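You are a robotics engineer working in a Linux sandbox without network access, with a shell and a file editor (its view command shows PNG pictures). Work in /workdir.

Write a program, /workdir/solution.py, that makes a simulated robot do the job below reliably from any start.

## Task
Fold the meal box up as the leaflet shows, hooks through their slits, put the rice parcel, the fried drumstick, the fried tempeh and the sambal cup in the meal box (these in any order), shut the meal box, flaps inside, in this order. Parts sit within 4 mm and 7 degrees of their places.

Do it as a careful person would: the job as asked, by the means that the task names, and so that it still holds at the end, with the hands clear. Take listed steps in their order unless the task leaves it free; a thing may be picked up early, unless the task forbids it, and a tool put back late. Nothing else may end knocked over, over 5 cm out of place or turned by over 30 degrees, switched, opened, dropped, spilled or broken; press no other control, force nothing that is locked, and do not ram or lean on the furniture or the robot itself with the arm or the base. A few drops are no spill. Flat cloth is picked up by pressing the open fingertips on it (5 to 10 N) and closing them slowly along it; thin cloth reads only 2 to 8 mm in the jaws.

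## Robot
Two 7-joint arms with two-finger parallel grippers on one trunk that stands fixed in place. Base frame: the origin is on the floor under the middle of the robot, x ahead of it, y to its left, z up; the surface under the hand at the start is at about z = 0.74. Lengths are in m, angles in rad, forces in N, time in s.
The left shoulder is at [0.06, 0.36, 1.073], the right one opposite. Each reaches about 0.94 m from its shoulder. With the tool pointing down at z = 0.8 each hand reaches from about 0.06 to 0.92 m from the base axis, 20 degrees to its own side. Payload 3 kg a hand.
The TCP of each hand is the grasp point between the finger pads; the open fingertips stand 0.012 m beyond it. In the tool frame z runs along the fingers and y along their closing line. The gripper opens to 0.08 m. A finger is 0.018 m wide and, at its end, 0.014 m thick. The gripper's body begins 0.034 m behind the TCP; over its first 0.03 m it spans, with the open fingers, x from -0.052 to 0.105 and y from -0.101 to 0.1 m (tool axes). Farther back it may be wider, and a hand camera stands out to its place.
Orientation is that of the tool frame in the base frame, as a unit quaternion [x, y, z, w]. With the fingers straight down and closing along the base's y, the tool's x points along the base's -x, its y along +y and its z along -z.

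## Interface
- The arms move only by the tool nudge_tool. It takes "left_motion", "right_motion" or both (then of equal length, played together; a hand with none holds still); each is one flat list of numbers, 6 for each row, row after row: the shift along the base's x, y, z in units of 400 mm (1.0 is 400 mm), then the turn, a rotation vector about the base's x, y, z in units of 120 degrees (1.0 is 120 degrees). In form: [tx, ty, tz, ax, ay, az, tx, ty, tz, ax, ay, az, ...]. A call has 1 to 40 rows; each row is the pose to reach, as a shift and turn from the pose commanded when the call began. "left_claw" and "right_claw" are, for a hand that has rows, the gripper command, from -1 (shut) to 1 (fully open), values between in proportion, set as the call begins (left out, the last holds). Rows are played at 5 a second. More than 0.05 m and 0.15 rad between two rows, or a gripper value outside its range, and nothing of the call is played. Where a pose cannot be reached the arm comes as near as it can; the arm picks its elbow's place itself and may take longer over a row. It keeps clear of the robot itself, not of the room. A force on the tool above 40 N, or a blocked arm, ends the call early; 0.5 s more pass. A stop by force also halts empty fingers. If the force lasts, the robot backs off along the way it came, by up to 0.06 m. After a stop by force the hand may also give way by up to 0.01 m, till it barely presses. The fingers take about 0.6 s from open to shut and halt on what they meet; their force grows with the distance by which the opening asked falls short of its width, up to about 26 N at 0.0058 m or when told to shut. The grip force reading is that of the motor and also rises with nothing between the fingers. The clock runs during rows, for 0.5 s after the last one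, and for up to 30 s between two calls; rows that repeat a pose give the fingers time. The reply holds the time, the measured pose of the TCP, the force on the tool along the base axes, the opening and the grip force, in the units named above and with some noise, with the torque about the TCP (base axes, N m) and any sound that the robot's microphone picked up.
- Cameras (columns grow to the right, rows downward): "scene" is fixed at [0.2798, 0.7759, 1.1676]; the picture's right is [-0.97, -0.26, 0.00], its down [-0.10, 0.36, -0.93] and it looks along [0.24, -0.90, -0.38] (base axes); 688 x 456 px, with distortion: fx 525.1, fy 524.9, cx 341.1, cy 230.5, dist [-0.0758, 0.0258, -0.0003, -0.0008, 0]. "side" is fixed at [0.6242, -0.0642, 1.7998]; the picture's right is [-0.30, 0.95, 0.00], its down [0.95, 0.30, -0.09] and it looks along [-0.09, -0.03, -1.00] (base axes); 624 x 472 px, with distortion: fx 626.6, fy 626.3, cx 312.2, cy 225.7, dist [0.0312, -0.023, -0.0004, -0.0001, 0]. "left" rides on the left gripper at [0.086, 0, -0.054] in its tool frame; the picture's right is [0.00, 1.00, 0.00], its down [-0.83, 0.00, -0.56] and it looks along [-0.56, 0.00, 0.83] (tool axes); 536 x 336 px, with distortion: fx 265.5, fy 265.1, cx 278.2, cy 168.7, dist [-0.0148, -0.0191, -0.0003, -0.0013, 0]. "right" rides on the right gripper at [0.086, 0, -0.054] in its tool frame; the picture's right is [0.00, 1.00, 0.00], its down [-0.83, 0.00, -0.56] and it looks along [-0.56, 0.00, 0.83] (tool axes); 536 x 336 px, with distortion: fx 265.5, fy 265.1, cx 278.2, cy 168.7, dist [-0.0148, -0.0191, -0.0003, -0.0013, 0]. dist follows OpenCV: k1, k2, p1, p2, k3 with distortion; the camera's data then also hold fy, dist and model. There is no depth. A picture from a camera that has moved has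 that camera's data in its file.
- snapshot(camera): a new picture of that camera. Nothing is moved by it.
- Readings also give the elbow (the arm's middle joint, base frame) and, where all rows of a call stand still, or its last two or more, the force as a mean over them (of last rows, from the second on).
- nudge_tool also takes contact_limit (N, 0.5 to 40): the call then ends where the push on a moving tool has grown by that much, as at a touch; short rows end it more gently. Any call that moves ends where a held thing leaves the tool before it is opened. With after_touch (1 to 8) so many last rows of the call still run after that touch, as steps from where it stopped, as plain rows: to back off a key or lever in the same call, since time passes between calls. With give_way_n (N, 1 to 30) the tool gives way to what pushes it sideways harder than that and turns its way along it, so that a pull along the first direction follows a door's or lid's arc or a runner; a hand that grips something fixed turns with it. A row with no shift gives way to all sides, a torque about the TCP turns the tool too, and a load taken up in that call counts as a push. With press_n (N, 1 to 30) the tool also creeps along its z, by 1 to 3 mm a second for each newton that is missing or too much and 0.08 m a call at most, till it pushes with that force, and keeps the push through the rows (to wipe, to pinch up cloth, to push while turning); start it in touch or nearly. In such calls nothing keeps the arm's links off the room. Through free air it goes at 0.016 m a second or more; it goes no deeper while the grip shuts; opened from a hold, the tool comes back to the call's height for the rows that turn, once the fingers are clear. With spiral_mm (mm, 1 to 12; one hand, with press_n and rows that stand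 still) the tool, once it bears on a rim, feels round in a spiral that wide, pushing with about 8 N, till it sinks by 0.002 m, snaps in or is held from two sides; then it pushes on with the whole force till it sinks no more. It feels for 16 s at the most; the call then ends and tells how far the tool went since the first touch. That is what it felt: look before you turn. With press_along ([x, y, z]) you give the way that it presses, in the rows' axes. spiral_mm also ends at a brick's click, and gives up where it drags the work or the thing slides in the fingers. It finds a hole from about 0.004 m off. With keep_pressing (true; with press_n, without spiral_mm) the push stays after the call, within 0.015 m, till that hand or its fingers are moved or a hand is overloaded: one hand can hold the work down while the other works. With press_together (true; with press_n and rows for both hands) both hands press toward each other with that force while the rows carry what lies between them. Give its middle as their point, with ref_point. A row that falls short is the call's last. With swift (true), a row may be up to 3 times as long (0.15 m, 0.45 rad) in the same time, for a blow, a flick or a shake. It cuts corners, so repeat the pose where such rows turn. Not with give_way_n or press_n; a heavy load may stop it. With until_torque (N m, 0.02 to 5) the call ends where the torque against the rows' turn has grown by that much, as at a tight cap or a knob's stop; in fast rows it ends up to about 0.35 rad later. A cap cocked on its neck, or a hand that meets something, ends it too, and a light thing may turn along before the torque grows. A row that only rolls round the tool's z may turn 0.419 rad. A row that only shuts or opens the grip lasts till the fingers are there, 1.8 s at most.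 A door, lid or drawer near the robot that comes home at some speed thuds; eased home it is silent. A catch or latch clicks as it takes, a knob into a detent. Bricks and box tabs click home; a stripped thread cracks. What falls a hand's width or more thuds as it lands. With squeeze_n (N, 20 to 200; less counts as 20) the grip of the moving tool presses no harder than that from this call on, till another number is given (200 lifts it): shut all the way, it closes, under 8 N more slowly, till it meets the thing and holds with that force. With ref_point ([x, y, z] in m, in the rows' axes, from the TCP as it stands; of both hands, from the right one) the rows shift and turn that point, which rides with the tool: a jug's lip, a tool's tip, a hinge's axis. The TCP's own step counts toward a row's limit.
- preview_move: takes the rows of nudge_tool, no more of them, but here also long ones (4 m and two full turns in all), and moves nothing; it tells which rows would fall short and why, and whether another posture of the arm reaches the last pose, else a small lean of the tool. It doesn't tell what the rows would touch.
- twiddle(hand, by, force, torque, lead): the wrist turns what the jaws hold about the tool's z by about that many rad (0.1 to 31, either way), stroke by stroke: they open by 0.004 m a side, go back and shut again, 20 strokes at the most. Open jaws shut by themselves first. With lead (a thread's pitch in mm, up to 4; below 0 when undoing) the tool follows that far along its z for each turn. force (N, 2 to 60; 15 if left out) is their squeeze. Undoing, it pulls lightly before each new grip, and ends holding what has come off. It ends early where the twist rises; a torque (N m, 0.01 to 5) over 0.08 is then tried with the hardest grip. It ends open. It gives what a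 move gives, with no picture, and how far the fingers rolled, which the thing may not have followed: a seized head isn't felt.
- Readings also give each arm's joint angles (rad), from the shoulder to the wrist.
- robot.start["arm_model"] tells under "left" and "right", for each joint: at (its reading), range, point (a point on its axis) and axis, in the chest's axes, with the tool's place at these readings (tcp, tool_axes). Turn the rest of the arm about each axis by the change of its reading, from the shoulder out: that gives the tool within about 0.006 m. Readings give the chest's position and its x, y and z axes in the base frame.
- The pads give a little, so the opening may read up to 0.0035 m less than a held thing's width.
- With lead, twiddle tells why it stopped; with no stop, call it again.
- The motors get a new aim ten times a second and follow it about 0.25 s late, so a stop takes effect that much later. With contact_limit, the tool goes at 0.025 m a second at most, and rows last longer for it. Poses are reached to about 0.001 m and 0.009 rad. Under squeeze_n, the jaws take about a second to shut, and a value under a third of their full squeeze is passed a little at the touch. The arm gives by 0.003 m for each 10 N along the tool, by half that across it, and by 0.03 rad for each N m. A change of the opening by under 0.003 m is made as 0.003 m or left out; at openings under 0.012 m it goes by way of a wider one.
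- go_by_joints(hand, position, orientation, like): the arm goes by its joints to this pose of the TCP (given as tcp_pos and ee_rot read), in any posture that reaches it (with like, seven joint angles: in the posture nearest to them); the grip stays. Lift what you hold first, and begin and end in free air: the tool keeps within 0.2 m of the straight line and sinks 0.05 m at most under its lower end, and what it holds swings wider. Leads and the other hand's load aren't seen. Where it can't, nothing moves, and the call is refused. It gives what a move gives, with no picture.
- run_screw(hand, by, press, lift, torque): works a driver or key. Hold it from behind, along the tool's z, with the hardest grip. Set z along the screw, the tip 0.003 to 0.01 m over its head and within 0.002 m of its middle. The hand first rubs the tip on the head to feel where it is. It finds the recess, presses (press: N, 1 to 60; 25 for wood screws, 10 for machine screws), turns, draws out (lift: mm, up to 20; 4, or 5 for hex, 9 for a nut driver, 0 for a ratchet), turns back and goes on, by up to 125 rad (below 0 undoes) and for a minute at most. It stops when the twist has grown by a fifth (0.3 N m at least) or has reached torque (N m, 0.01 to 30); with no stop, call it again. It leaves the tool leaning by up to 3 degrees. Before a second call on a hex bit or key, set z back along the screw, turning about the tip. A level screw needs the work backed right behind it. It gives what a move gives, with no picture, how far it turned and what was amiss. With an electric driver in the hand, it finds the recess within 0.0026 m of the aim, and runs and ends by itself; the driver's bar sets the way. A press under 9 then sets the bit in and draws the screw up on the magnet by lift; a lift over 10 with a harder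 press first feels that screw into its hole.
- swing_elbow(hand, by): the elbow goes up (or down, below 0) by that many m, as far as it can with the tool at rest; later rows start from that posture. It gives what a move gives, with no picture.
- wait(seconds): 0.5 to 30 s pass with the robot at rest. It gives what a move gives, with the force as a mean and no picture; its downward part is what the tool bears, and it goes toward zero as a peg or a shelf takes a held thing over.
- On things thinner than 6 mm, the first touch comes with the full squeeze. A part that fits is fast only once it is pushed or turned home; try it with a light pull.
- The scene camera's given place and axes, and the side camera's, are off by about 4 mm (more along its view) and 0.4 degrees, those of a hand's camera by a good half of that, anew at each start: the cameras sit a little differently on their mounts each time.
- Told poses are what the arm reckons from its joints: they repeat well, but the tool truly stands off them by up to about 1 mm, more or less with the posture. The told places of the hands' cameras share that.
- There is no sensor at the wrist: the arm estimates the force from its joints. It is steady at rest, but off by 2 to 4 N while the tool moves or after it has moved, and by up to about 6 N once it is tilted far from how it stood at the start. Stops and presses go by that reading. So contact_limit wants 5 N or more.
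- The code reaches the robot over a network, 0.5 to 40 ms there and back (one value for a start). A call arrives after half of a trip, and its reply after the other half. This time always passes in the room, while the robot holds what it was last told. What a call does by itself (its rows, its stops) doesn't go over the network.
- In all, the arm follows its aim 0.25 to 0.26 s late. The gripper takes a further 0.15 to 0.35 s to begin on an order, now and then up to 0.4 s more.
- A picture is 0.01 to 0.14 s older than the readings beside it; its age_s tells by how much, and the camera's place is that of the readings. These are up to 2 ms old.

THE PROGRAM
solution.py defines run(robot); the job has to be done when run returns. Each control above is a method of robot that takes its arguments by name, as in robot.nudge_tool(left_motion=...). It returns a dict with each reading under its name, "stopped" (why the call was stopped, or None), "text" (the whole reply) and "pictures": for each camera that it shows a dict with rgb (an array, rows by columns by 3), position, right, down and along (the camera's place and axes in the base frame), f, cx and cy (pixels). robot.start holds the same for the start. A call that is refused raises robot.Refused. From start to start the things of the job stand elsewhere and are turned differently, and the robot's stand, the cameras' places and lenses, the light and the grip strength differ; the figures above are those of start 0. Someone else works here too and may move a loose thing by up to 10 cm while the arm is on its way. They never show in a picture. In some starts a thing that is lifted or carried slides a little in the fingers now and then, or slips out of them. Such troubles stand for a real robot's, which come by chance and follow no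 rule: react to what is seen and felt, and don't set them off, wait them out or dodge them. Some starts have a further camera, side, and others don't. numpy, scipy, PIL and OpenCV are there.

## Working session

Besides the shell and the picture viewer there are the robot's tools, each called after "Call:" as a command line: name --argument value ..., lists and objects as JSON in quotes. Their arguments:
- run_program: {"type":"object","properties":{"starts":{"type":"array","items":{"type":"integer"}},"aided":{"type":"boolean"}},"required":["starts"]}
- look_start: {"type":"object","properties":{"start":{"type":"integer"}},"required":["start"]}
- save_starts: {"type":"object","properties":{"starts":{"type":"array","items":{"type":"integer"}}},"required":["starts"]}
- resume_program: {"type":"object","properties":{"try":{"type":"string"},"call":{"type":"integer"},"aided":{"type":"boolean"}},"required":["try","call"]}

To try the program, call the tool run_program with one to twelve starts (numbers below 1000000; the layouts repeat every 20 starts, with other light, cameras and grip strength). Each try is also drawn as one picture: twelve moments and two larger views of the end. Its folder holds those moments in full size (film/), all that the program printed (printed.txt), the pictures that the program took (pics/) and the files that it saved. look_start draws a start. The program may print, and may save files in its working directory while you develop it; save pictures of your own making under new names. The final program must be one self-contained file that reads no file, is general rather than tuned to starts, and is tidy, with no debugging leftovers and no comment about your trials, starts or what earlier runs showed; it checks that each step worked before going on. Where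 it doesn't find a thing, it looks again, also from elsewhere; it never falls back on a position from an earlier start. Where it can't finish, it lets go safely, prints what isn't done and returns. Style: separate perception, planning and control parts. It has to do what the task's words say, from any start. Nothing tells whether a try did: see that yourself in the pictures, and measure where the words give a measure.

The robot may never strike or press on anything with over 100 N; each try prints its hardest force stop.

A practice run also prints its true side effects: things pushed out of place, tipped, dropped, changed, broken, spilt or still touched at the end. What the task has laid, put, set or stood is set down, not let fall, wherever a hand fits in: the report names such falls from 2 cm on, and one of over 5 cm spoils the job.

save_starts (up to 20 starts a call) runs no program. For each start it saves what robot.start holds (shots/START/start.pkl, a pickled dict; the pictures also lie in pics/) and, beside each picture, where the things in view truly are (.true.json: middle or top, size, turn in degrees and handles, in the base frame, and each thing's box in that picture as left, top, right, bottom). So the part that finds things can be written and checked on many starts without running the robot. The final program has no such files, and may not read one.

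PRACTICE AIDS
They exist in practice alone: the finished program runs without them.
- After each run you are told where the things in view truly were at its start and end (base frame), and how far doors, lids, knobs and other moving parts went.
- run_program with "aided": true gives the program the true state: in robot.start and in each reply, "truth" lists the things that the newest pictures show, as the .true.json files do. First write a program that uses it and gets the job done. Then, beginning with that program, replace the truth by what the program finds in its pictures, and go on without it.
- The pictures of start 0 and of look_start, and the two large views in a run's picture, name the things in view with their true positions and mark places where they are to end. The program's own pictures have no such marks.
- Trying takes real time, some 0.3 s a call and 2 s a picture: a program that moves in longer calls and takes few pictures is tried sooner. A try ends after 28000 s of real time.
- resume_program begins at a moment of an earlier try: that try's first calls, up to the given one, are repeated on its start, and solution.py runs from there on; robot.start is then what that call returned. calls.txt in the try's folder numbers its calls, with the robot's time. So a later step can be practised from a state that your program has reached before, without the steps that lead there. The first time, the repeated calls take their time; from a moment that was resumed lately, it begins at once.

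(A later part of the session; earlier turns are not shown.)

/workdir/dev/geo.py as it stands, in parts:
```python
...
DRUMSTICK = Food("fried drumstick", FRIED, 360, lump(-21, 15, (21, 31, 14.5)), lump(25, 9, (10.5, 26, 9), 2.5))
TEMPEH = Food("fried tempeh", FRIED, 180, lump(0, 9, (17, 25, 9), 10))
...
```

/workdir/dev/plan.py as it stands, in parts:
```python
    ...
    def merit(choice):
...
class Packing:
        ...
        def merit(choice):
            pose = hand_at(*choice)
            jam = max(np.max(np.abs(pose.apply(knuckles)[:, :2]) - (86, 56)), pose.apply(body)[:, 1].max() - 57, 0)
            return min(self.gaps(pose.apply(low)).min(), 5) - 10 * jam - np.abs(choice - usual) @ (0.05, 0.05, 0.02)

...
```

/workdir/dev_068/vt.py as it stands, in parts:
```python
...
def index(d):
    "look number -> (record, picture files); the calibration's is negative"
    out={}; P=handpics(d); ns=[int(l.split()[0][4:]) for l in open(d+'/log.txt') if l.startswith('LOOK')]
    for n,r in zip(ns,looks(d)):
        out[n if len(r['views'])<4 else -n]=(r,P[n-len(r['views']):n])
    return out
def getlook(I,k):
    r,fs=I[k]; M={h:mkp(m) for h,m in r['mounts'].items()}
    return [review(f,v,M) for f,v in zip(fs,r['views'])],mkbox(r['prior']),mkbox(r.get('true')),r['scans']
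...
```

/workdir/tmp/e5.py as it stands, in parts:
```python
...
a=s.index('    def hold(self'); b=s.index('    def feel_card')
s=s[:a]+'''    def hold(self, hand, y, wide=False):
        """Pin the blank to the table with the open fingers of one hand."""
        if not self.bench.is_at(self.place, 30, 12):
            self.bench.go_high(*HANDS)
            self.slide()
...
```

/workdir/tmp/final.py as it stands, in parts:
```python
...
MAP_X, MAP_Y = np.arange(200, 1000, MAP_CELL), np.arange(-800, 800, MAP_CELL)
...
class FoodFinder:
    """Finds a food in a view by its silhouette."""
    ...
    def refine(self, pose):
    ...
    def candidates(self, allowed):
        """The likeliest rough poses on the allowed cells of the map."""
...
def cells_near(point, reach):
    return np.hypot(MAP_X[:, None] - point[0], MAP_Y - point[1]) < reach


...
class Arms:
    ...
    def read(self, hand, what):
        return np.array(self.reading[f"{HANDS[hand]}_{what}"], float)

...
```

```bash
cd /workdir && sed -n 1,420p dev/job.py
```

```text
# ======================================================================================
# The job: a row of tasks, each of which is checked and, if need be, tried again.
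# ======================================================================================

class Bench:
    """The arms and the hands' cameras, and what they have shown of the table and the box."""

    def __init__(self, robot):
        self.robot, self.arms = robot, Arms(robot)
        self.mounts = {hand: Pose() for hand in HANDS}
        self.table = None
        self.box = Box(flat_pose(600, 0, TABLE, 0), dict.fromkeys(PANELS, 0))
        self.doubts = {}
        self.holder = None

    def side_of(self, hand):
        return hand if self.box.frame.yaw > 0 else -hand

    def nearer_hand(self):
        return LEFT if self.box.frame.p[1] > 0 else RIGHT

    def is_at(self, place, distance, angle):
        offset = place.inverse() @ self.box.frame
        return np.linalg.norm(offset.p) < distance and abs(offset.yaw) < angle

    def believe(self, box):
        self.box, self.arms.frame = box, box.frame

    def expect(self, angles):
        self.believe(self.box.folded(angles))

    def view(self, hand):
        name = HANDS[hand]
        if not self.arms.still:
            self.arms.wait(0.5)
        reply = self.robot.snapshot(camera=name)
        parts = [self.arms.measured(each).apply(part)
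                 for each in HANDS for part in hand_blocks(self.arms.gap(each), whole=each != hand)]
        trace_view(self, hand, reply, parts)  #DEV
        return View(hand, reply["pictures"][name], self.mounts, parts, self.arms.offsets[hand])

    def look(self, *hands, within=np.inf, **search):
        """See where the box is, and settle the doubts about its creases."""
        views, before = [self.view(hand) for hand in hands], self.box.frame
        box = locate_box(views, self.box, self.doubts, **search)
        trace_look(self, views, box, self.doubts)  #DEV
        if not box:
            raise Setback("the box is not to be seen")
        self.believe(box)
        self.doubts = {}
        if not self.is_at(before, within, within):
            raise Setback("the box has moved")
        return views

    def over(self, hand, pose, height=110):
        """Waypoints that take a hand up, across and down to pose."""
        return [self.arms.aim(hand).lifted_to(height), pose.lifted_to(height), pose.at(150)]

    def send_off(self, goals, height, gaps=None):
        if self.holder and self.holder[0] in goals:
            self.holder = None
        self.arms.move({hand: [self.arms.aim(hand).lifted_to(height), goal] for hand, goal in goals.items()}, gaps)
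        for hand in goals:
            self.settle(hand)

    def settle(self, hand, wide=False):
        self.arms.settle(hand, elbow_spread(hand, self.box.frame, wide))

    def withdraw(self, *hands):
        """Take hands to where they see the box from their own sides."""
        height = 200 if self.box.angles["wall", BACK] < 20 else 260
        self.send_off({hand: lookout(self.side_of(hand), height) for hand in hands}, height - 90)

    def inspect(self, *hands):
        self.withdraw(*hands)
        if len(hands) == 2:
            self.doubts |= {tab: (35, 90) for tab in TABS if self.box.angles[tab] > 72}
        self.look(*hands)

    def go_high(self, *hands, vantage=VANTAGES[0]):
        """Take hands to where they overlook the whole table."""
        self.send_off({hand: self.arms.frame.inverse() @ survey_pose(hand, vantage) for hand in hands}, 260)

    def survey(self):
        """Search the whole table for the box, from one vantage after another."""
        for vantage in VANTAGES:
            with suppress(Setback):
                self.go_high(*HANDS, vantage=vantage)
                self.arms.move({hand: [] for hand in HANDS}, dict.fromkeys(HANDS, 80))
                return self.look(*HANDS, reach=320, swing=180)
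        raise Setback("the box is nowhere to be seen")

    def let_go(self):
        """Loosen any grip, and draw each hand out along its fingers and up."""
        self.holder = None
        for hand in 2 * list(HANDS):
            with suppress(Setback):
                if self.arms.pose(hand).p[2] < 220:
                    self.arms.go(hand, gap=max(20, self.arms.gap(hand) + 6))
                    out = self.arms.pose(hand) @ Pose((0, 0, -50), speed=80)
                    self.arms.go(hand, out, out.lifted_to(260))

    def recover(self):
        """After a setback: untangle the arms, and see afresh where the box is and how it stands."""
        for hand in HANDS:
            with suppress(Setback):
                self.arms.go_by_joints(hand, survey_pose(hand, VANTAGES[0]), EASY_POSTURE)
        doubts = self.doubts
        if self.box.angles["wall", BACK] > 75:
            doubts = self.doubts = {"lid": (-30, 50), "tuck": (-30, 60)} | doubts
        self.survey()
        if doubts:
            self.doubts = doubts
            self.inspect(*HANDS)


class Task:
    """One thing to be achieved: what it is, what to do for it, and how to tell that it is done."""

    def __init__(self, aim, act, is_done, tries=6):
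        self.aim, self.act, self.is_done, self.tries = aim, act, is_done, tries

    def achieve(self, bench):
        shaken = False
        for attempt in range(self.tries + 1):
            try:
                if shaken:
                    bench.recover()
                    shaken = False
                if self.is_done():
                    return True
                if attempt < self.tries:
                    trace_task(self, bench, attempt)  #DEV
                    self.act()
            except Setback as setback:
                print(f"Setback in trying to {self.aim}: {setback}")
                log('SETBACK', setback)  #DEV
                bench.let_go()
                shaken = True
        return False


class Stage:
    """A part of the job."""

    def __init__(self, bench):
        self.bench, self.arms = bench, bench.arms

    def angle(self, name):
        return self.bench.box.angles[name]

    def folding(self, aim, name, least, act, *arguments):
        return Task(aim, partial(act, *arguments), lambda: self.angle(name) > least)

    def hooking(self, aim, act):
        return Task(aim, act, lambda: not self.open_corners(), 10)

    def open_corners(self):
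        return [tab[1:] for tab in TABS if self.angle(tab) < 72]

    def squeeze_corner(self):
        """On the upright box: press a tab home while the other hand presses on the tab opposite."""
        side, end = self.open_corners()[0]
        opposite = self.bench.side_of(-side)

        def on_tab(hand, deeper):
            return upright_tab_pose(self.bench.side_of(hand), end, deeper)

        def both(deeper, speed):
            self.arms.move({hand: [on_tab(hand, deeper).at(speed)] for hand in HANDS})

        self.bench.inspect(*HANDS)
        self.bench.doubts = dict.fromkeys(TABS, (35, 90))
        self.arms.move({hand: self.bench.over(hand, on_tab(hand, -42)) for hand in HANDS}, dict.fromkeys(HANDS, 20))
        self.arms.go(opposite, on_tab(opposite, -1).at(40))
        both(0, 30)
        st(self.arms, 'squeeze 0', 1, -1)  #DEV
        both(4, 10)
        st(self.arms, 'squeeze 4', 1, -1)  #DEV
        both(-42, 60)
        st(self.arms, 'off')  #DEV
        self.bench.expect({("tab", side, end): 90, ("tab", -side, end): 90})
        self.bench.inspect(*HANDS)


class Folder(Stage):
    """Folds the flat blank up into an open box."""

    def __init__(self, bench):
        super().__init__(bench)
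        self.place = None
        self.calibrated = False
        self.squared = {}
        self.rise = dict.fromkeys(HANDS, 0.5)

    def tasks(self):
        yield Task("find the blank and the table's edge", self.find_blank, lambda: self.place)
        yield Task("slide the blank to the table's edge", self.slide, lambda: self.bench.is_at(self.place, 9, 4), 9)
        yield Task("calibrate the cameras", self.calibrate, lambda: self.calibrated)
        for hand, word in HANDS.items():
            yield self.folding(f"fold up the {word} wall", ("side", hand), 86, self.fold_side, hand)
        for hand, word in reversed(HANDS.items()):
            for end, which in ENDS.items():
                yield self.folding(f"fold the {which} {word} hook", ("hook", hand, end), 70, self.fold_hook, hand, end)
            yield self.folding(f"crease the {word} wing", ("wing", hand), 20, self.crease_wing, hand)
            yield self.folding(f"bend the back {word} tab", ("tab", hand, BACK), 45, self.bend_back_tab, hand)
        yield self.hooking("hook in the four corners", self.lock_corner)
        for hand, word in HANDS.items():
            yield Task(f"square the {word} wall", partial(self.square_wall, hand), partial(self.squared.get, hand))
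        yield Task("turn the box round", partial(turn_box, self.bench), partial(is_turned, self.bench))

    def find_blank(self):
        views = self.bench.survey()
        self.bench.believe(fit_box(views, self.bench.box.folded({"lid": 0}), mounts=self.bench.mounts))
        table = Table(views)
        if table.edge:
            self.bench.table, self.place = table, folding_place(table)
            log('goal', table.edge, self.place.p)  #DEV

    def slide(self):
        """Press on the blank with the open fingers and take it along, slowly, lest it chatter."""
        hand, press, path = plan_slide(self.bench.table, self.bench.box, self.place)
        if len(path) < 2:
            raise Setback("the blank is out of reach")
        self.arms.go(hand, press.shifted(z=150), gap=80)
        self.bench.look(hand, within=15)
        self.arms.go(hand, press.shifted(z=14).at(150), press.at(12))
        self.arms.go(hand, *[(self.arms.frame.inverse() @ place @ press).at(11) for place in path[1:]])
        self.bench.believe(Box(path[-1], self.bench.box.angles))
        self.bench.go_high(hand)
        self.bench.look(*HANDS)

    def calibrate(self):
        """From how the blank appears, find how each camera sits on its hand and how the arms' reckonings differ."""
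        seen = {}
        for hand in HANDS:
            views = []
            for pose in calibration_poses(hand):
                self.arms.go(hand, pose)
                views.append(self.bench.view(hand))
            self.bench.send_off({hand: lookout(hand, out=300)}, 200)
            seen[hand] = calibrate_camera(views, self.bench.box, self.bench.mounts)
            trace_look(self.bench, views, seen[hand], None)  #DEV
        if not all(seen.values()) or np.linalg.norm(seen[LEFT].frame.p - seen[RIGHT].frame.p) > 6:
            raise Setback("the views of the blank do not agree")
        for hand in HANDS:
            self.arms.correct(hand, (seen[-hand].frame.p - seen[hand].frame.p) / 2)
        self.calibrated = True

    def hold(self, hand, y, wide=False):
        """Pin the blank to the table with the open fingers of one hand."""
        if not self.bench.is_at(self.place, 30, 12):
            self.bench.go_high(*HANDS)
            self.slide()
        if self.bench.holder == (hand, y, wide):
            return
        self.bench.withdraw(-hand)
        pose = holding_pose(hand, y)
        self.arms.go(hand, *self.bench.over(hand, pose.lifted_to(85), 85), gap=80)
        self.bench.settle(hand, wide)
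        self.arms.go(hand, pose.shifted(z=14).at(150), pose.at(10))
        self.bench.holder = hand, y, wide
        self.bench.look(-hand, within=10)

    def feel_card(self, hand, crease):
        """Touch the card near its edge, to learn how much higher the table is than the arm reckons."""
        out = crease.length - 5
        self.arms.go(hand, *self.bench.over(hand, crease.edge(out, 5), 40), crease.edge(out, 0).at(8), gap=0)
        self.rise[hand] = self.arms.pose(hand).p[2] - crease.edge(out, CARD).p[2]
        self.arms.go(hand, crease.edge(out, 3.5).at(30), crease.edge(out + 9, 3.5).at(50))

    def catch_edge(self, hand, crease):
        """Press the fingers against a panel's cut edge; returns how far from the crease they met it, if they did."""
        start, end = crease.length + 4, crease.length - 4
        up = aim = self.rise[hand] + 0.4
        for _ in range(5):
            self.arms.go(hand, crease.edge(start, up + 2).at(100), crease.edge(start, up).at(5),
                         crease.edge(start - 3, aim).at(8), crease.edge(end, aim).at(8))
            offset = self.arms.pose(hand).p - crease.edge(0, up).p
            met = offset @ crease.frame.R[:, 0]
            st(self.arms, f'caught up {up:.1f} aim {aim:.1f} du {met - crease.length:.1f}', hand)  #DEV
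            if offset[2] > 0.45:
                aim -= min(offset[2], 0.8)
            elif met < end + 2:
                end = met - 3.5
            else:
                return met
        return None

    def prise(self, hand, crease, angle, relief=0):
        """Lift a flat panel by friction on its cut edge, and ease the push by relief once it is on its way."""
        met = self.catch_edge(hand, crease)
        if not met:
            raise Setback("the fingers do not catch the edge of the card")
        arc = [(met - 3.5 + relief * min(a / 28, 1), a) for a in steps(0, angle, 7)[1:]]
        self.arms.go(hand, *[crease.edge(r * cos(a), r * sin(a) + self.rise[hand] + 0.4).at(25) for r, a in arc])
        st(self.arms, 'prised', hand)  #DEV

    def loosen_wall(self, hand, crease):
        """Bend a wall up so that it springs back to where a finger fits under it."""
        self.feel_card(hand, crease)
        self.prise(hand, crease, 42)
        if np.linalg.norm(self.arms.pose(hand).p - self.arms.aim(hand).p) < 1.3:
            raise Setback("the wall slipped off the fingers")
        self.arms.go(hand, crease.edge(64, 36).at(100))

    def fold_side(self, hand):
        """Fold a side wall almost flat onto the floor, so that it springs back to upright."""
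        name = "side", hand
        crease = Crease(name, 0)
        self.hold(-hand, 40)
        self.bench.doubts = {name: (0, 120)}
        if self.angle(name) < 12:
            self.loosen_wall(hand, crease)
        else:
            self.arms.go(hand, crease.edge(64, 36), gap=0)
        onward = [crease.on_face(46, a).at(100) for a in (105, 120, 135, 150, 160, 164, 167, 168)]
        self.arms.go(hand, *crease.sweep(90), *onward)
        st(self.arms, 'top', hand)  #DEV
        self.arms.wait(0.6)
        self.arms.go(hand, *[crease.on_face(46, a).at(100) for a in (150, 130, 110, 90, 75)], crease.edge(14, 75))
        self.bench.expect({name: 91})
        self.bench.inspect(hand)

    def fold_hook(self, hand, end):
        """Roll a hook right over onto its tab, so that it springs back to square."""
        name = "hook", hand, end
        crease = Crease(name, 76 * end, 18)
        self.hold(-hand, 0, wide=True)
        self.bench.doubts = {name: (0, 50)}
        if self.angle(name) < 25:
            self.feel_card(hand, crease)
        else:
            self.arms.go(hand, *self.bench.over(hand, crease.edge(16, 4), 40), gap=0)
        shift = (self.catch_edge(hand, crease) or crease.length) - crease.length
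        rise = self.rise[hand]
        way = [crease.edge(8 * cos(a) + shift, 8 * sin(a) + rise).at(10) for a in (15, 30, 45, 60)]
        way += [crease.edge(8 * cos(a) + shift, 8 * sin(a) + rise + 1, 18 * (180 - a) / 120).at(12)
                for a in (75, 90, 105, 120, 135, 150, 160, 168, 176)]
        self.arms.go(hand, *way)
        st(self.arms, 'hook', hand)  #DEV
        self.arms.go(hand, crease.edge(-6, 25, 0).at(60))
        self.bench.expect({name: 90})
        self.bench.inspect(hand)

    def crease_wing(self, hand):
        """Start the fold of a wing of the lid, which hangs over the table's edge."""
        name = "wing", hand
        self.hold(-hand, 56, wide=True)
        crease = wing_crease(self.bench.table, self.bench.box.frame, hand)
        self.bench.doubts = {name: (0, 60)}
        self.arms.go(hand, *self.bench.over(hand, crease.edge(34, -10), 40), crease.edge(20.5, -10).at(12), gap=0)
        met = (self.arms.pose(hand).p - crease.edge(0, -10).p) @ crease.frame.R[:, 0]
        radius = met - 4.5
        st(self.arms, f'met {met:.1f}', hand)  #DEV
        self.arms.go(hand, *[crease.edge(radius * cos(a) + 2.3, radius * sin(a) - 10).at(12) for a in steps(0, 72, 8)])
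        st(self.arms, 'top', hand)  #DEV
        self.arms.go(hand, crease.edge(32, 11).at(60))
        self.bench.expect({name: 34})
        self.bench.inspect(hand)

    def bend_back_tab(self, hand):
        """Loosen the tab by its hook, then raise it by its corner, so as not to bend the hook open."""
        name = "tab", hand, BACK
        by_hook, crease = Crease(name, 88), Crease(name, 106)
        self.hold(-hand, 56, wide=True)
        self.bench.doubts = {name: (0, 75)}
        self.arms.go(hand, *self.bench.over(hand, by_hook.edge(46, 5), 40), gap=0)
        if self.angle(name) < 15:
            self.prise(hand, by_hook, 52, relief=1.8)
            self.arms.go(hand, by_hook.edge(46, 28).at(60))
            st(self.arms, 'loose', hand)  #DEV
        self.arms.go(hand, *crease.sweep(88), *[crease.on_face(30, a).at(60) for a in (100, 112, 120, 125)])
        st(self.arms, 'tab', hand)  #DEV
        self.arms.go(hand, *[crease.on_face(30, a) for a in (110, 90, 70, 55)], crease.edge(42, 42).at(100))
        self.bench.expect({name: 62})
        self.bench.inspect(hand)

    def lock_corner(self):
        """Bring a corner's tab round the side wall till its hook clicks through the slit."""
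        hand, end = self.open_corners()[0]
        first = (-hand, end) in self.open_corners()
        if self.angle(("wall", BACK)) > 75:
            self.squeeze_corner()
        elif end == FRONT:
            self.lock_front_corner(hand, first)
        else:
            self.lock_tipped_corner(self.bench.nearer_hand())

    def press_home(self, hand, end, way):
        """Push a tab well past the click of its hook, as a hook that has only just caught works loose."""
        self.arms.clicks = 0
        self.arms.go(hand, *way)
        st(self.arms, 'pressed', hand, -hand)  #DEV
        if self.arms.clicks:
            self.bench.expect({("wall", end): 90, ("tab", hand, end): 90})

    def lock_front_corner(self, hand, first):
        self.hold(-hand, 56)
        self.bench.doubts = {("wall", FRONT): (0, 95), ("tab", hand, FRONT): (0, 90)}
        slack = -1.6 if first else 3
        if first:
            self.arms.go(hand, Pose((120 * hand, -110, 130), hand_axes(90)))
            if self.angle(("wall", FRONT)) < 12:
                self.loosen_wall(hand, Crease(("wall", FRONT), 40 * hand, 0, 1))
            crease = Crease(("wall", FRONT), 87.3 * hand, -10, 1)
            self.arms.go(hand, crease.edge(62, 36).at(60), *crease.sweep(88), gap=60)
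        else:
            self.arms.go(hand, *self.bench.over(hand, corner_pose(hand, 0, slack).shifted(y=-12)), gap=60)
        approach = [corner_pose(hand, a, slack).at(40) for a in (0, 15, 30, 45, 60, 70, 78, 84, 90)]
        self.press_home(hand, FRONT, approach + [corner_pose(hand, 90, slack, 5).at(10)])
        self.arms.go(hand, approach[-1], approach[-1].shifted(15 * hand, -15).at(50))
        st(self.arms, 'off')  #DEV
        self.bench.inspect(*HANDS)

    def tip(self, hand, last):
        """Roll the gripped box on from where it is, and ease it down on the table."""
        first = min(range(92), key=lambda a: np.linalg.norm(tipping_pose(hand, a).R - self.arms.aim(hand).R))
        self.arms.go(hand, *[tipping_pose(hand, a).at(60 if abs(last - a) > 5 else 12) for a in steps(first, last, 5)])
```

```bash
cd /workdir && sed -n 420,900p dev/job.py; cat dev/vt.py
```

```text
    def lock_tipped_corner(self, hand):
        """Roll the box onto its back wall with the other hand, and press the tab home while it lies so."""
        grip = tipping_pose(-hand, 0)
        self.bench.withdraw(*HANDS)
        self.bench.doubts = {("wall", BACK): (0, 95), ("tab", hand, BACK): (35, 90), "lid": (-5, 5)}
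        self.bench.settle(-hand, wide=True)
        self.arms.go(-hand, grip.lifted_to(130), grip.shifted(z=35), grip.at(50), gap=30)
        self.arms.pinch(-hand)
        self.bench.believe(Box(tipping_place(self.bench.table, self.bench.box.frame), self.bench.box.angles))
        for _ in range(3):
            if (hand, BACK) in self.open_corners():
                with suppress(Setback):
                    self.tip(-hand, 91)
                    st(self.arms, 'tipped', -hand)  #DEV
                    self.arms.go(hand, *self.bench.over(hand, tipped_tab_pose(hand, -35)), gap=80)
                    self.press_home(hand, BACK, [tipped_tab_pose(hand, 0).at(30), tipped_tab_pose(hand, 4).at(10)])
                self.arms.go(hand, self.arms.aim(hand).shifted(35 * hand).at(100), lookout(hand))
        self.tip(-hand, 0)
        self.arms.go(-hand, gap=20)
        self.arms.go(-hand, grip.shifted(y=-15, z=30).at(100), grip.shifted(-80 * hand, -15, 60), lookout(-hand))
        self.bench.inspect(*HANDS)

    def square_wall(self, hand):
        """Pinch a side wall and a tab together, as a wall that leans in leaves no room for the lid's wing."""
        grip = side_grip_pose(hand, -42)
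        way = [grip.shifted(80 * hand, z=100), grip.shifted(z=30)]
        self.arms.go(hand, *way, grip.at(60), gap=20)
        self.arms.pinch(hand)
        self.arms.go(hand, gap=20)
        self.arms.go(hand, *reversed(way))
        self.bench.inspect(*HANDS)
        st(self.arms, 'squared ' + ' '.join(f"{k}={TR[k]['now']}" for k in ('RW', 'LW', 'FRT', 'FLT', 'BRT', 'BLT') if k in TR))  #DEV
        self.squared[hand] = not self.open_corners()
        if not self.squared[hand]:
            self.squeeze_corner()


def is_turned(bench):
    return bench.is_at(packing_place(bench.table, bench.box.frame), 35, 10)


def turn_box(bench):
    """Take the box by a side wall and set it with its lid away, so that the forearms need not pass over that."""
    arms, frame = bench.arms, bench.box.frame
    goal = packing_place(bench.table, frame)
    hand = bench.nearer_hand()
    swing = wrap(goal.yaw - frame.yaw - 90 * hand) + 90 * hand
    grip = side_grip_pose(bench.side_of(hand), -18)
    bench.go_high(-hand)
    arms.go(hand, grip.shifted(80 * bench.side_of(hand), -15, 100), grip.shifted(z=30), grip.at(80), gap=20)
    arms.pinch(hand)
    shift = frame.inverse().apply(goal.p)
    way = [flat_pose(*shift[:2] * t, 2, swing * t) @ grip for t in steps(0, 1, 8 / max(abs(swing), 40))]
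    arms.go(hand, *way, way[-1].shifted(z=-2))
    bench.believe(Box(goal, bench.box.angles))
    arms.go(hand, gap=20)
    arms.go(hand, grip.shifted(z=30).at(100), grip.shifted(0, -20, 60), Pose((-200 * hand, -40, 160), grip.R))
    bench.inspect(*HANDS)


class Packer(Stage):
    """Puts the foods in the open box."""

    def __init__(self, bench):
        super().__init__(bench)
        self.packed = {}

    def tasks(self):
        for food in SPOTS:
            yield Task(f"put the {food.name} in the box", partial(self.pack, food), partial(self.packed.get, food))

    def pack(self, food):
        if not is_turned(self.bench):
            turn_box(self.bench)
        hand, grip = self.approach(food)
        asked = self.grasp(hand, food, grip)
        try:
            self.put_in(hand, food, asked)
        except Setback as setback:
            print(f"Setback in carrying the {food.name}: {setback}")
            log('SETBACK', setback)  #DEV
            if self.holds(hand, asked) and food not in self.packed:
                self.put_back(hand, food, grip)
        self.take_stock(hand, food)
        for each, azimuth in SHOVES:
            if each in self.packed and CUP not in self.packed:
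                self.shove(hand, each, azimuth)

    def search(self, food):
        """Look over the table for a food, from one vantage after another."""
        around_box = (MAP_X[:, None] > self.bench.table.edge) & ~cells_near(self.bench.box.frame.p, 100)
        for vantage in VANTAGES:
            self.bench.go_high(*HANDS, vantage=vantage)
            ratings = {}
            for view in self.bench.look(*HANDS):
                ratings |= FoodFinder(view, food).find(around_box & cells_near((60, 360 * view.hand), 800))
            if ratings:
                return best_rated(ratings)
        raise Setback(f"the {food.name} is nowhere to be seen")

    def approach(self, food):
        """Come down over a food, looking again on the way; returns the hand and its grip in the base frame."""
        pose = self.search(food)
        hand = LEFT if pose.p[1] > self.bench.box.frame.p[1] else RIGHT
        self.bench.send_off({-hand: lookout(self.bench.side_of(-hand), out=225)}, 260)
        grip, height, travel = plan_grip(hand, food, pose), 150, 230
        for _ in range(6):
            hover = self.arms.frame.inverse() @ grip.shifted(z=height)
            self.arms.go(hand, *self.bench.over(hand, hover, travel), gap=80)
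            if height > 100:
                self.bench.settle(hand)
            pose = best_rated(FoodFinder(self.bench.view(hand), food).find(cells_near(pose.p, 140)))
            if not pose:
                break
            before, grip = grip, plan_grip(hand, food, pose)
            still = np.linalg.norm(grip.p - before.p) < height / 10
            if still and height < 100:
                return hand, grip
            height, travel = (60, 0) if still else (150, 150)
        raise Setback(f"the {food.name} is not where it was seen")

    def holds(self, hand, asked):
        return self.arms.gap(hand) > asked + 0.6

    def grasp(self, hand, food, grip):
        """Close gently on a food; returns the opening that was asked for, which the food keeps the fingers from."""
        grip = self.arms.frame.inverse() @ grip
        self.arms.go(hand, grip.shifted(z=50), grip.shifted(z=26).at(100), gap=food.width + 22)
        self.arms.go(hand, grip.at(25), contact_limit=7)
        if self.arms.pose(hand).p[2] > grip.p[2] + 3:
            raise Setback("the fingers have come down on something")
        for asked in food.width - vec(4.5, 7.5, 10.5):
            self.arms.go(hand, gap=asked)
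            log('grasp', asked, self.arms.gap(hand), self.arms.read(hand, 'grasp_force'))  #DEV
            if self.holds(hand, asked + 0.6):
                return asked
        raise Setback(f"the fingers have missed the {food.name}")

    def put_in(self, hand, food, asked):
        held = food_grip(food).inverse()
        spot = Packing(food, self.packed).spot(held)
        ahead = spot.shifted(y=-18, z=78)
        beside = ahead.shifted(230 * self.bench.side_of(hand) - ahead.p[0])
        self.arms.go(hand, self.arms.aim(hand).shifted(z=40).at(100), beside, ahead, carrying=True)
        self.bench.look(-hand, within=20)
        log('spot', spot.p, round(spot.yaw + 90), 'held', ferr(food, self.arms.measured(hand) @ held))  #DEV
        self.arms.go(hand, ahead, spot.shifted(z=66).at(80), carrying=True)
        self.arms.go(hand, spot.at(25), contact_limit=7, carrying=True)
        st(self.arms, f'down {self.arms.pose(hand).p[2] - spot.p[2]:.1f} gap {self.arms.gap(hand):.1f}', hand)  #DEV
        if not self.holds(hand, asked):
            raise Setback("it has slipped out")
        if self.arms.pose(hand).p[2] > spot.p[2] + 14:
            raise Setback("something is in its way")
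        self.arms.go(hand, gap=food.width + 5)
        self.packed[food] = spot @ held
        self.arms.go(hand, spot.shifted(z=60).at(80))

    def over_lid(self, hand, pose):
        return [self.arms.aim(hand).shifted(y=-15).lifted_to(240), pose.lifted_to(240), pose.at(150)]

    def put_back(self, hand, food, grip):
        grip = self.arms.frame.inverse() @ grip
        self.arms.go(hand, *self.over_lid(hand, grip.shifted(z=15)))
        self.arms.go(hand, grip.at(25), contact_limit=7)
        self.arms.go(hand, gap=food.width + 15)

    def shove(self, hand, food, azimuth):
        """Push a food aside with the shut fingers, to make room for the next."""
        way = Packing(food, self.packed).shove(self.packed[food], azimuth)
        log('shove', azimuth, way and [p.p[:2] for p in way])  #DEV
        if not way:
            return
        start, touch, end = way
        past_lid = self.arms.aim(hand).shifted(y=-35), start.shifted(0, -18, 80)
        self.arms.go(hand, *past_lid, start.shifted(z=57).at(80), gap=0)
        self.arms.go(hand, start.shifted(z=22).at(80))
        self.arms.go(hand, start.at(25), end.at(20), contact_limit=7)
        st(self.arms, 'shoved', hand)  #DEV
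        direction = vec(cos(azimuth), sin(azimuth), 0)
        reached = self.arms.aim(hand)
        self.packed[food] = self.packed[food].shifted(*direction * max((reached.p - touch.p) @ direction, 0))
        clear = reached.shifted(*-3 * direction)
        self.arms.go(hand, clear, clear.shifted(z=57).at(80))
        self.take_stock(hand, food)

    def take_stock(self, hand, newest):
        """Look into the box from above, to see what lies where."""
        pose = Pose((0, 10, 185), hand_axes(-90, -12))
        self.arms.go(hand, *self.over_lid(hand, pose), gap=80)
        view, _ = self.bench.look(hand, -hand)
        frame = self.bench.box.frame
        cells = frame.inverse().apply(np.stack(np.broadcast_arrays(MAP_X[:, None], MAP_Y, TABLE), axis=-1))
        inside = (np.abs(cells[..., 0]) < 76) & (np.abs(cells[..., 1]) < 46)
        for food in {**self.packed, newest: None}:
            if food in self.packed:
                likely = cells_near(frame.apply(self.packed[food].p), 20)
            else:
                likely = ~np.any([cells_near(frame.apply(each.p), 35) for each in self.packed.values()], axis=0)
            seen = best_rated(FoodFinder(view, food).find(inside & likely))
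            if seen:
                self.packed[food] = frame.inverse() @ seen
        trace_stock(self)  #DEV


class Closer(Stage):
    """Shuts the lid with its three flaps inside."""

    def tasks(self):
        yield from self.preparations()
        yield Task("shut the lid with its flaps inside", self.shut, self.is_shut, 8)

    def preparations(self):
        yield self.hooking("hook in any corner that has come loose", self.squeeze_corner)
        for hand, word in HANDS.items():
            yield self.folding(f"fold in the {word} wing", ("wing", -hand), 70, self.fold_wing, hand)
        yield self.folding("crease the tuck flap", "tuck", 22, self.crease_tuck_flap)
        yield self.folding("bend the lid forward", "lid", 25, self.bend_lid)

    def lid(self):
        """How far the lid leans forward of upright."""
        return self.angle(("wall", BACK)) + self.angle("lid") - 90

    def are_in(self, *flaps):
        return all(self.angle(flap) > 70 for flap in flaps)

    def is_shut(self):
        return self.lid() > 87.5 and self.are_in("tuck", *WINGS) and not self.open_corners()

    def inspect_flaps(self):
        """Look from higher up than usual, as the fingers would hide the top of the upright lid."""
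        self.bench.send_off({hand: lookout(-hand, 340) for hand in HANDS}, 170)
        self.bench.look(*HANDS)

    def take_lid(self, hand):
        """Pinch the tuck flap and hold the lid upright by it."""
        if not is_turned(self.bench) and self.lid() < 10:
            turn_box(self.bench)
        self.bench.doubts = {"lid": (-10, 20)}
        self.bench.inspect(*HANDS)
        way = [tuck_grip_pose(-hand, lid, self.angle("tuck")).at(100) for lid in steps(self.lid(), 0, 8)]
        self.arms.go(hand, way[0] @ Pose((0, 0, -50)), way[0], gap=30)
        self.arms.pinch(hand)
        self.bench.doubts = {"lid": (-10, 30), "tuck": (-10, 60)}
        self.arms.go(hand, *way)

    def fold_wing(self, hand):
        """Pinch a wing almost flat against the lid, so that it springs back to just past square."""
        way = [wing_pose(-hand, *stage) for stage in
               ((-45, 4), (-22, 4), (-16, 4), (-11, 10), (-4, 13), (2, 13.5), (12, 13.5), (17, 10))]
        self.take_lid(-hand)
        self.bench.doubts[("wing", -hand)] = 20, 100
        self.arms.go(hand, way[0], gap=0)
        self.arms.go(hand, way[1].at(25), gap=16)
        st(self.arms, 'by wing', hand, -hand)  #DEV
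        self.arms.go(hand, *[pose.at(20) for pose in way[2:-1]])
        st(self.arms, f'slot {self.arms.gap(hand):.1f}', hand, -hand)  #DEV
        self.arms.go(hand, *3 * [way[-1].at(15)], gap=0)
        st(self.arms, f'hem {self.arms.gap(hand):.1f} {self.arms.read(hand, "grasp_force")}', hand, -hand)  #DEV
        self.arms.go(hand, gap=56)
        st(self.arms, 'open', hand, -hand)  #DEV
        self.arms.go(hand, way[0].at(100))
        self.arms.go(-hand, gap=30)
        self.arms.go(-hand, self.arms.aim(-hand).shifted(z=50))
        self.bench.expect({("wing", -hand): 93})
        self.inspect_flaps()

    def crease_tuck_flap(self):
        """Pinch the flap and roll it forward, with the farther hand, whose wrist has more room for that."""
        hand = -self.bench.nearer_hand()
        self.take_lid(hand)
        self.arms.go(hand, *[tuck_grip_pose(-hand, 0, a) for a in steps(self.angle("tuck"), 90, 8)])
        st(self.arms, 'rolled', hand)  #DEV
        self.arms.go(hand, *[tuck_grip_pose(-hand, 0, a) for a in steps(82, 40, 8)])
        self.arms.go(hand, gap=30)
        self.arms.go(hand, self.arms.aim(hand) @ Pose((0, 0, -45)), lookout(-hand))
        self.bench.expect({"tuck": 35})
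        self.inspect_flaps()

    def push_lid(self, last, dwell=0):
        """Push the lid down to the last angle with the shut fingers, and let it spring back."""
        way = [lid_push_pose(-LEFT, lid).at(70 if lid < 70 else 15) for lid in steps(self.lid() - 6, last, 7)]
        self.bench.withdraw(*HANDS)
        self.bench.doubts = {"lid": (0, last - 15), "tuck": (15, last - 5)}
        self.arms.go(LEFT, way[0].lifted_to(240), *way, gap=0)
        st(self.arms, 'lid bent', LEFT)  #DEV
        if dwell:
            self.arms.wait(dwell)
            st(self.arms, 'dwelt', LEFT)  #DEV
        back = [lid_push_pose(-LEFT, lid).at(100) for lid in steps(last, last - 44, 7)]
        self.arms.go(LEFT, *back, back[-1].shifted(z=65), lookout(-LEFT))

    def bend_lid(self):
        """Crease the lid so far forward that a hand fits in behind the box."""
        self.push_lid(66)
        self.bench.expect({"lid": 32})
        self.bench.inspect(*HANDS)

    def ease_tuck_flap(self):
        """Lever the flap open over the front wall, as one that has set square has no spring to hold the lid."""
        self.push_lid(92, dwell=1)
        self.bench.expect({"tuck": 55})
        self.bench.inspect(*HANDS)

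    def shut(self):
        """Take up the shutting from wherever the lid and its flaps stand."""
        hand = -self.bench.nearer_hand()
        for task in self.preparations():
            if not task.is_done():
                return task.act()
        if self.lid() < 72 and self.angle("tuck") > 75:
            return self.ease_tuck_flap()
        self.bench.doubts = {"lid": (20, 95), "tuck": (-20, 45)}
        if self.lid() < 78 or not self.are_in("tuck"):
            self.tuck_in(hand)
        else:
            self.steer(hand, 73, self.bench.over(hand, tucking_pose(-hand, 73, self.lid() - 8, -68, 64), 165))
        self.steer(hand, 73, [tucking_pose(-hand, 73, lid, -68, 60).at(10) for lid in (85, 88, 90.5)])
        self.bench.expect(dict.fromkeys(("lid", "tuck"), 90))
        self.bench.inspect(*HANDS)

    def steer(self, hand, gap, way):
        self.arms.go(hand, *way, gap=gap)
        st(self.arms, f'tuck {self.arms.gap(hand):.1f}', hand)  #DEV
        if np.linalg.norm(self.arms.pose(hand).p - self.arms.aim(hand).p) > 7:
            raise Setback("a flap has jammed")

    def tuck_in(self, hand):
        """The front finger steers the flap in as the rear one lowers the lid; the other hand backs the box."""
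        behind = backing_pose(hand, 14)
        round_box = [behind.shifted(190 * hand, 0, 130), behind.shifted(150 * hand, 0, 40)]
        arc = [tucking_pose(-hand, 56, *stage).at(30) for stage in plan_tuck(self.angle("tuck"))]
        way = [arc[0].shifted(*lid_point(lid, 0, 98, 0) - lid_point(62, 0, 98, 0)).at(70)
               for lid in steps(min(self.lid(), 62) - 10, 62, 7)]
        self.bench.settle(-hand, wide=True)
        self.steer(hand, 56, self.bench.over(hand, way[0], 225) + way)
        self.arms.go(-hand, *round_box, behind, backing_pose(hand, 0.5).at(30), gap=80)
        st(self.arms, 'backed', -hand)  #DEV
        self.steer(hand, 56, arc)
        for gap, stages in LOWERING.items():
            self.steer(hand, gap, [tucking_pose(-hand, gap, *stage).at(25) for stage in stages])
        self.arms.go(-hand, behind.at(60), *reversed(round_box))


def run(robot):
    bench = Bench(robot)
    tasks = [task for stage in (Folder, Packer, Closer) for task in stage(bench).tasks()]
    tasks = trace_start(bench, tasks)  #DEV
    while tasks and tasks[0].achieve(bench):
        tasks.pop(0)
    if tasks:
        bench.let_go()
        print("Not done:", "; ".join(task.aim for task in tasks))
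    else:
        print("The meal box is folded, filled and shut.")
    trace_end(bench)  #DEV
import time,pickle
for f in('geo','see','plan','util'): exec(compile(open(f'/workdir/dev/{f}.py').read(),f'/workdir/dev/{f}.py','exec'))
np.set_printoptions(precision=1,suppress=True,linewidth=200)
CAM=Pose((86,0,-54),np.column_stack([(0,1,0),(-.829,0,-.559),(-.559,0,.829)]))
FLAT={n:0 for n in PANELS}
def mkview(p,hand,mounts,gap=80):
    told=Pose(1000*np.array(p['position']),np.column_stack([p[a] for a in('right','down','along')])); tcp=told@CAM.inverse()
    return View(hand,p,mounts,[tcp.apply(b) for b in hand_blocks(gap,False)],0)
def draw(v,box,s=2,crop=True):
    im=cv2.resize(np.clip(v.rgb*(0.6+0.6*v.clear[...,None]),0,255).astype('u1'),None,fx=s,fy=s,interpolation=cv2.INTER_CUBIC); e=Edges(v,box)
    for p,k in zip(e.pixel,e.support()): cv2.circle(im,tuple(np.round(((p+.5)*s-.5)*16).astype(int).tolist()),14,(0,255,0) if k>0 else (255,0,0),-1,cv2.LINE_AA,4)
    if crop and len(e.pixel):
        lo=np.maximum(0,(e.pixel.min(0)-25)*s).astype(int); hi=((e.pixel.max(0)+25)*s).astype(int); im=im[lo[1]:hi[1],lo[0]:hi[0]]
    return im
mkp=lambda t:Pose(t[0],np.array(t[1]))
def runpics(d): return {tuple(np.round(json.load(open(f))['position'],3)):f[:-5]+'.png' for f in glob.glob(d+'/pics/*t.json') if 'true' not in f}
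def handpics(d): return [f for f in sorted(glob.glob(d+'/pics/*t.png'),key=lambda f:int(os.path.basename(f).split('_')[0])) if not os.path.basename(f).startswith('000')]
def review(f,v,M):
    parts=[mkp(p).apply(b) for h,(p,g) in v['arms'].items() for b in hand_blocks(g,h!=v['hand'])]
    p=load(f); assert np.abs(p['position']-v['pos']).max()<1e-3,(f,v['t']); return View(v['hand'],p,M,parts,np.array(v.get('off',0)))
def looks(d): return [eval(l) for l in open(d+'/looks.txt')]
def mkbox(b): return b and Box(flat_pose(*b[0],b[1]),b[2])
trace_edge=trace_food=lambda *a:None
def index(d):
    "look number -> (record, picture files); the calibration's is negative"
    out={}; P=handpics(d); ns=[int(l.split()[0][4:]) for l in open(d+'/log.txt') if l.startswith('LOOK')]
    for n,r in zip(ns,looks(d)):
        out[n if len(r['views'])<4 else -n]=(r,P[n-len(r['views']):n])
    return out
def getlook(I,k):
    r,fs=I[k]; M={h:mkp(m) for h,m in r['mounts'].items()}
    return [review(f,v,M) for f,v in zip(fs,r['views'])],mkbox(r['prior']),mkbox(r.get('true')),r['scans']
def recal(I):
    k=[k for k in I if k<0][0]; V,B,T,S=getlook(I,k); M=V[0].mounts
    for h in M: M[h]=Pose()
    for _ in range(2): B=fit_box(V,B,mounts=M)
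    return V,B,T,M
```

```bash
cd /workdir && cat > tmp/t20.py <<'EOF'
exec(open('/workdir/dev/vt.py').read())
ims=[]
for d,ks in (('runs/068_start202',(63,65)),('runs/069_start238',(60,62)),('runs/061_start198',(59,61))):
    I=index(d)
    for k in ks:
        V,B,T,S=getlook(I,k)
        for v in V:
            allowed=(MAP_X[:,None]>340)&~cells_near(B.frame.p,100)&cells_near((60,360*v.hand),800)
            f=FoodFinder(v,TEMPEH); raw=FoodFinder(v,DRUMSTICK)
            g=FoodFinder(v,TEMPEH); g.likeness=raw.likeness.copy()
            cs=[g.refine(p) for p in g.candidates(allowed)]
            ds=[raw.refine(p) for p in raw.candidates(True)]
            print(d,k,v.hand,'tempeh raw',[(p.p[:2].round(),round(g.merit(p),2),round(f.merit(p),2)) for p in cs],'drum',[(p.p[:2].round(),round(raw.merit(p),2)) for p in ds])
            im=np.clip(v.rgb,0,255).astype('u1').copy()
            c,_=cv2.findContours((raw.likeness>0).astype('u1'),cv2.RETR_LIST,cv2.CHAIN_APPROX_NONE); cv2.drawContours(im,c,-1,(0,0,255),1)
            ims.append(im)
rows=[np.hstack(ims[i:i+4]) for i in range(0,12,4)]
Image.fromarray(np.vstack(rows)).save('tmp/a.png')
EOF
python3 tmp/t20.py; grep -n "TEMPEH\|DRUMSTICK\|YELLOW\|PINK\|BROWN\|VANTAGES" dev/geo.py dev/plan.py
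```

```text
runs/068_start202 63 1 tempeh raw [(array([700., 257.]), np.float64(0.79), np.float64(0.0))] drum [(array([715., 249.]), np.float64(0.85)), (array([677., 265.]), np.float64(0.53))]
runs/068_start202 63 -1 tempeh raw [] drum [(array([716., 276.]), np.float64(0.55)), (array([680., 251.]), np.float64(0.45))]
runs/068_start202 65 1 tempeh raw [(array([698., 260.]), np.float64(0.76), np.float64(0.0)), (array([808., 212.]), np.float64(0.6), np.float64(0.6))] drum [(array([711., 250.]), np.float64(0.81)), (array([675., 266.]), np.float64(0.5)), (array([778., 203.]), np.float64(0.38)), (array([778., 204.]), np.float64(0.38))]
runs/068_start202 65 -1 tempeh raw [] drum [(array([714., 255.]), np.float64(0.74)), (array([715., 276.]), np.float64(0.46)), (array([682., 252.]), np.float64(0.38))]
runs/069_start238 60 1 tempeh raw [(array([799., 332.]), np.float64(0.51), np.float64(0.0)), (array([784., 291.]), np.float64(0.36), np.float64(0.0)), (array([773., 222.]), np.float64(0.37), np.float64(0.37)), (array([775., 222.]), np.float64(0.39), np.float64(0.39))] drum [(array([790., 306.]), np.float64(0.8)), (array([811., 332.]), np.float64(0.44))]
runs/069_start238 60 -1 tempeh raw [] drum [(array([793., 315.]), np.float64(0.83)), (array([763., 211.]), np.float64(0.47)), (array([803., 220.]), np.float64(0.53))]
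runs/069_start238 62 1 tempeh raw [(array([792., 214.]), np.float64(0.64), np.float64(0.64)), (array([797., 288.]), np.float64(0.67), np.float64(0.67)), (array([797., 325.]), np.float64(0.72), np.float64(0.72))] drum [(array([806., 207.]), np.float64(0.5)), (array([758., 219.]), np.float64(0.44)), (array([787., 311.]), np.float64(0.68)), (array([782., 340.]), np.float64(0.32))]
runs/069_start238 62 -1 tempeh raw [] drum [(array([792., 312.]), np.float64(0.83)), (array([770., 221.]), np.float64(0.44)), (array([804., 346.]), np.float64(0.57))]
runs/061_start198 59 1 tempeh raw [(array([796., 331.]), np.float64(0.52), np.float64(0.0)), (array([782., 292.]), np.float64(0.33), np.float64(0.0))] drum [(array([787., 307.]), np.float64(0.83))]
runs/061_start198 59 -1 tempeh raw [] drum [(array([789., 303.]), np.float64(0.74)), (array([762., 206.]), np.float64(0.46)), (array([804., 212.]), np.float64(0.5))]
runs/061_start198 61 1 tempeh raw [(array([789., 218.]), np.float64(0.65), np.float64(0.65))] drum [(array([801., 210.]), np.float64(0.51)), (array([764., 216.]), np.float64(0.45))]
runs/061_start198 61 -1 tempeh raw [] drum [(array([789., 305.]), np.float64(0.82)), (array([763., 212.]), np.float64(0.45)), (array([805., 218.]), np.float64(0.49)), (array([800., 339.]), np.float64(0.56))]
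dev/geo.py:166:YELLOW, PINK, RED, FRIED, WHITE = ((45, 75), 0.35), ((300, 355), 0.23), ((-9, 15), 0.35), ((12, 41), 0.35), None
dev/geo.py:168:DRUMSTICK = Food("fried drumstick", FRIED, 360, lump(-21, 15, (21, 31, 14.5)), lump(25, 9, (10.5, 26, 9), 2.5))
dev/geo.py:169:TEMPEH = Food("fried tempeh", FRIED, 180, lump(0, 9, (17, 25, 9), 10))
dev/plan.py:8:VANTAGES = (350, 310), (370, 190), (480, 400)
dev/plan.py:13:GRIPS = {RICE: -4, TEMPEH: 0, DRUMSTICK: -20, CUP: 0}
dev/plan.py:14:SPOTS = {RICE: (29, 4), TEMPEH: (-21, 4), DRUMSTICK: (-35, -23), CUP: (10, -33)}
dev/plan.py:15:SHOVES = (RICE, 0), (RICE, 90), (TEMPEH, 0), (TEMPEH, 90), (DRUMSTICK, 180)
```

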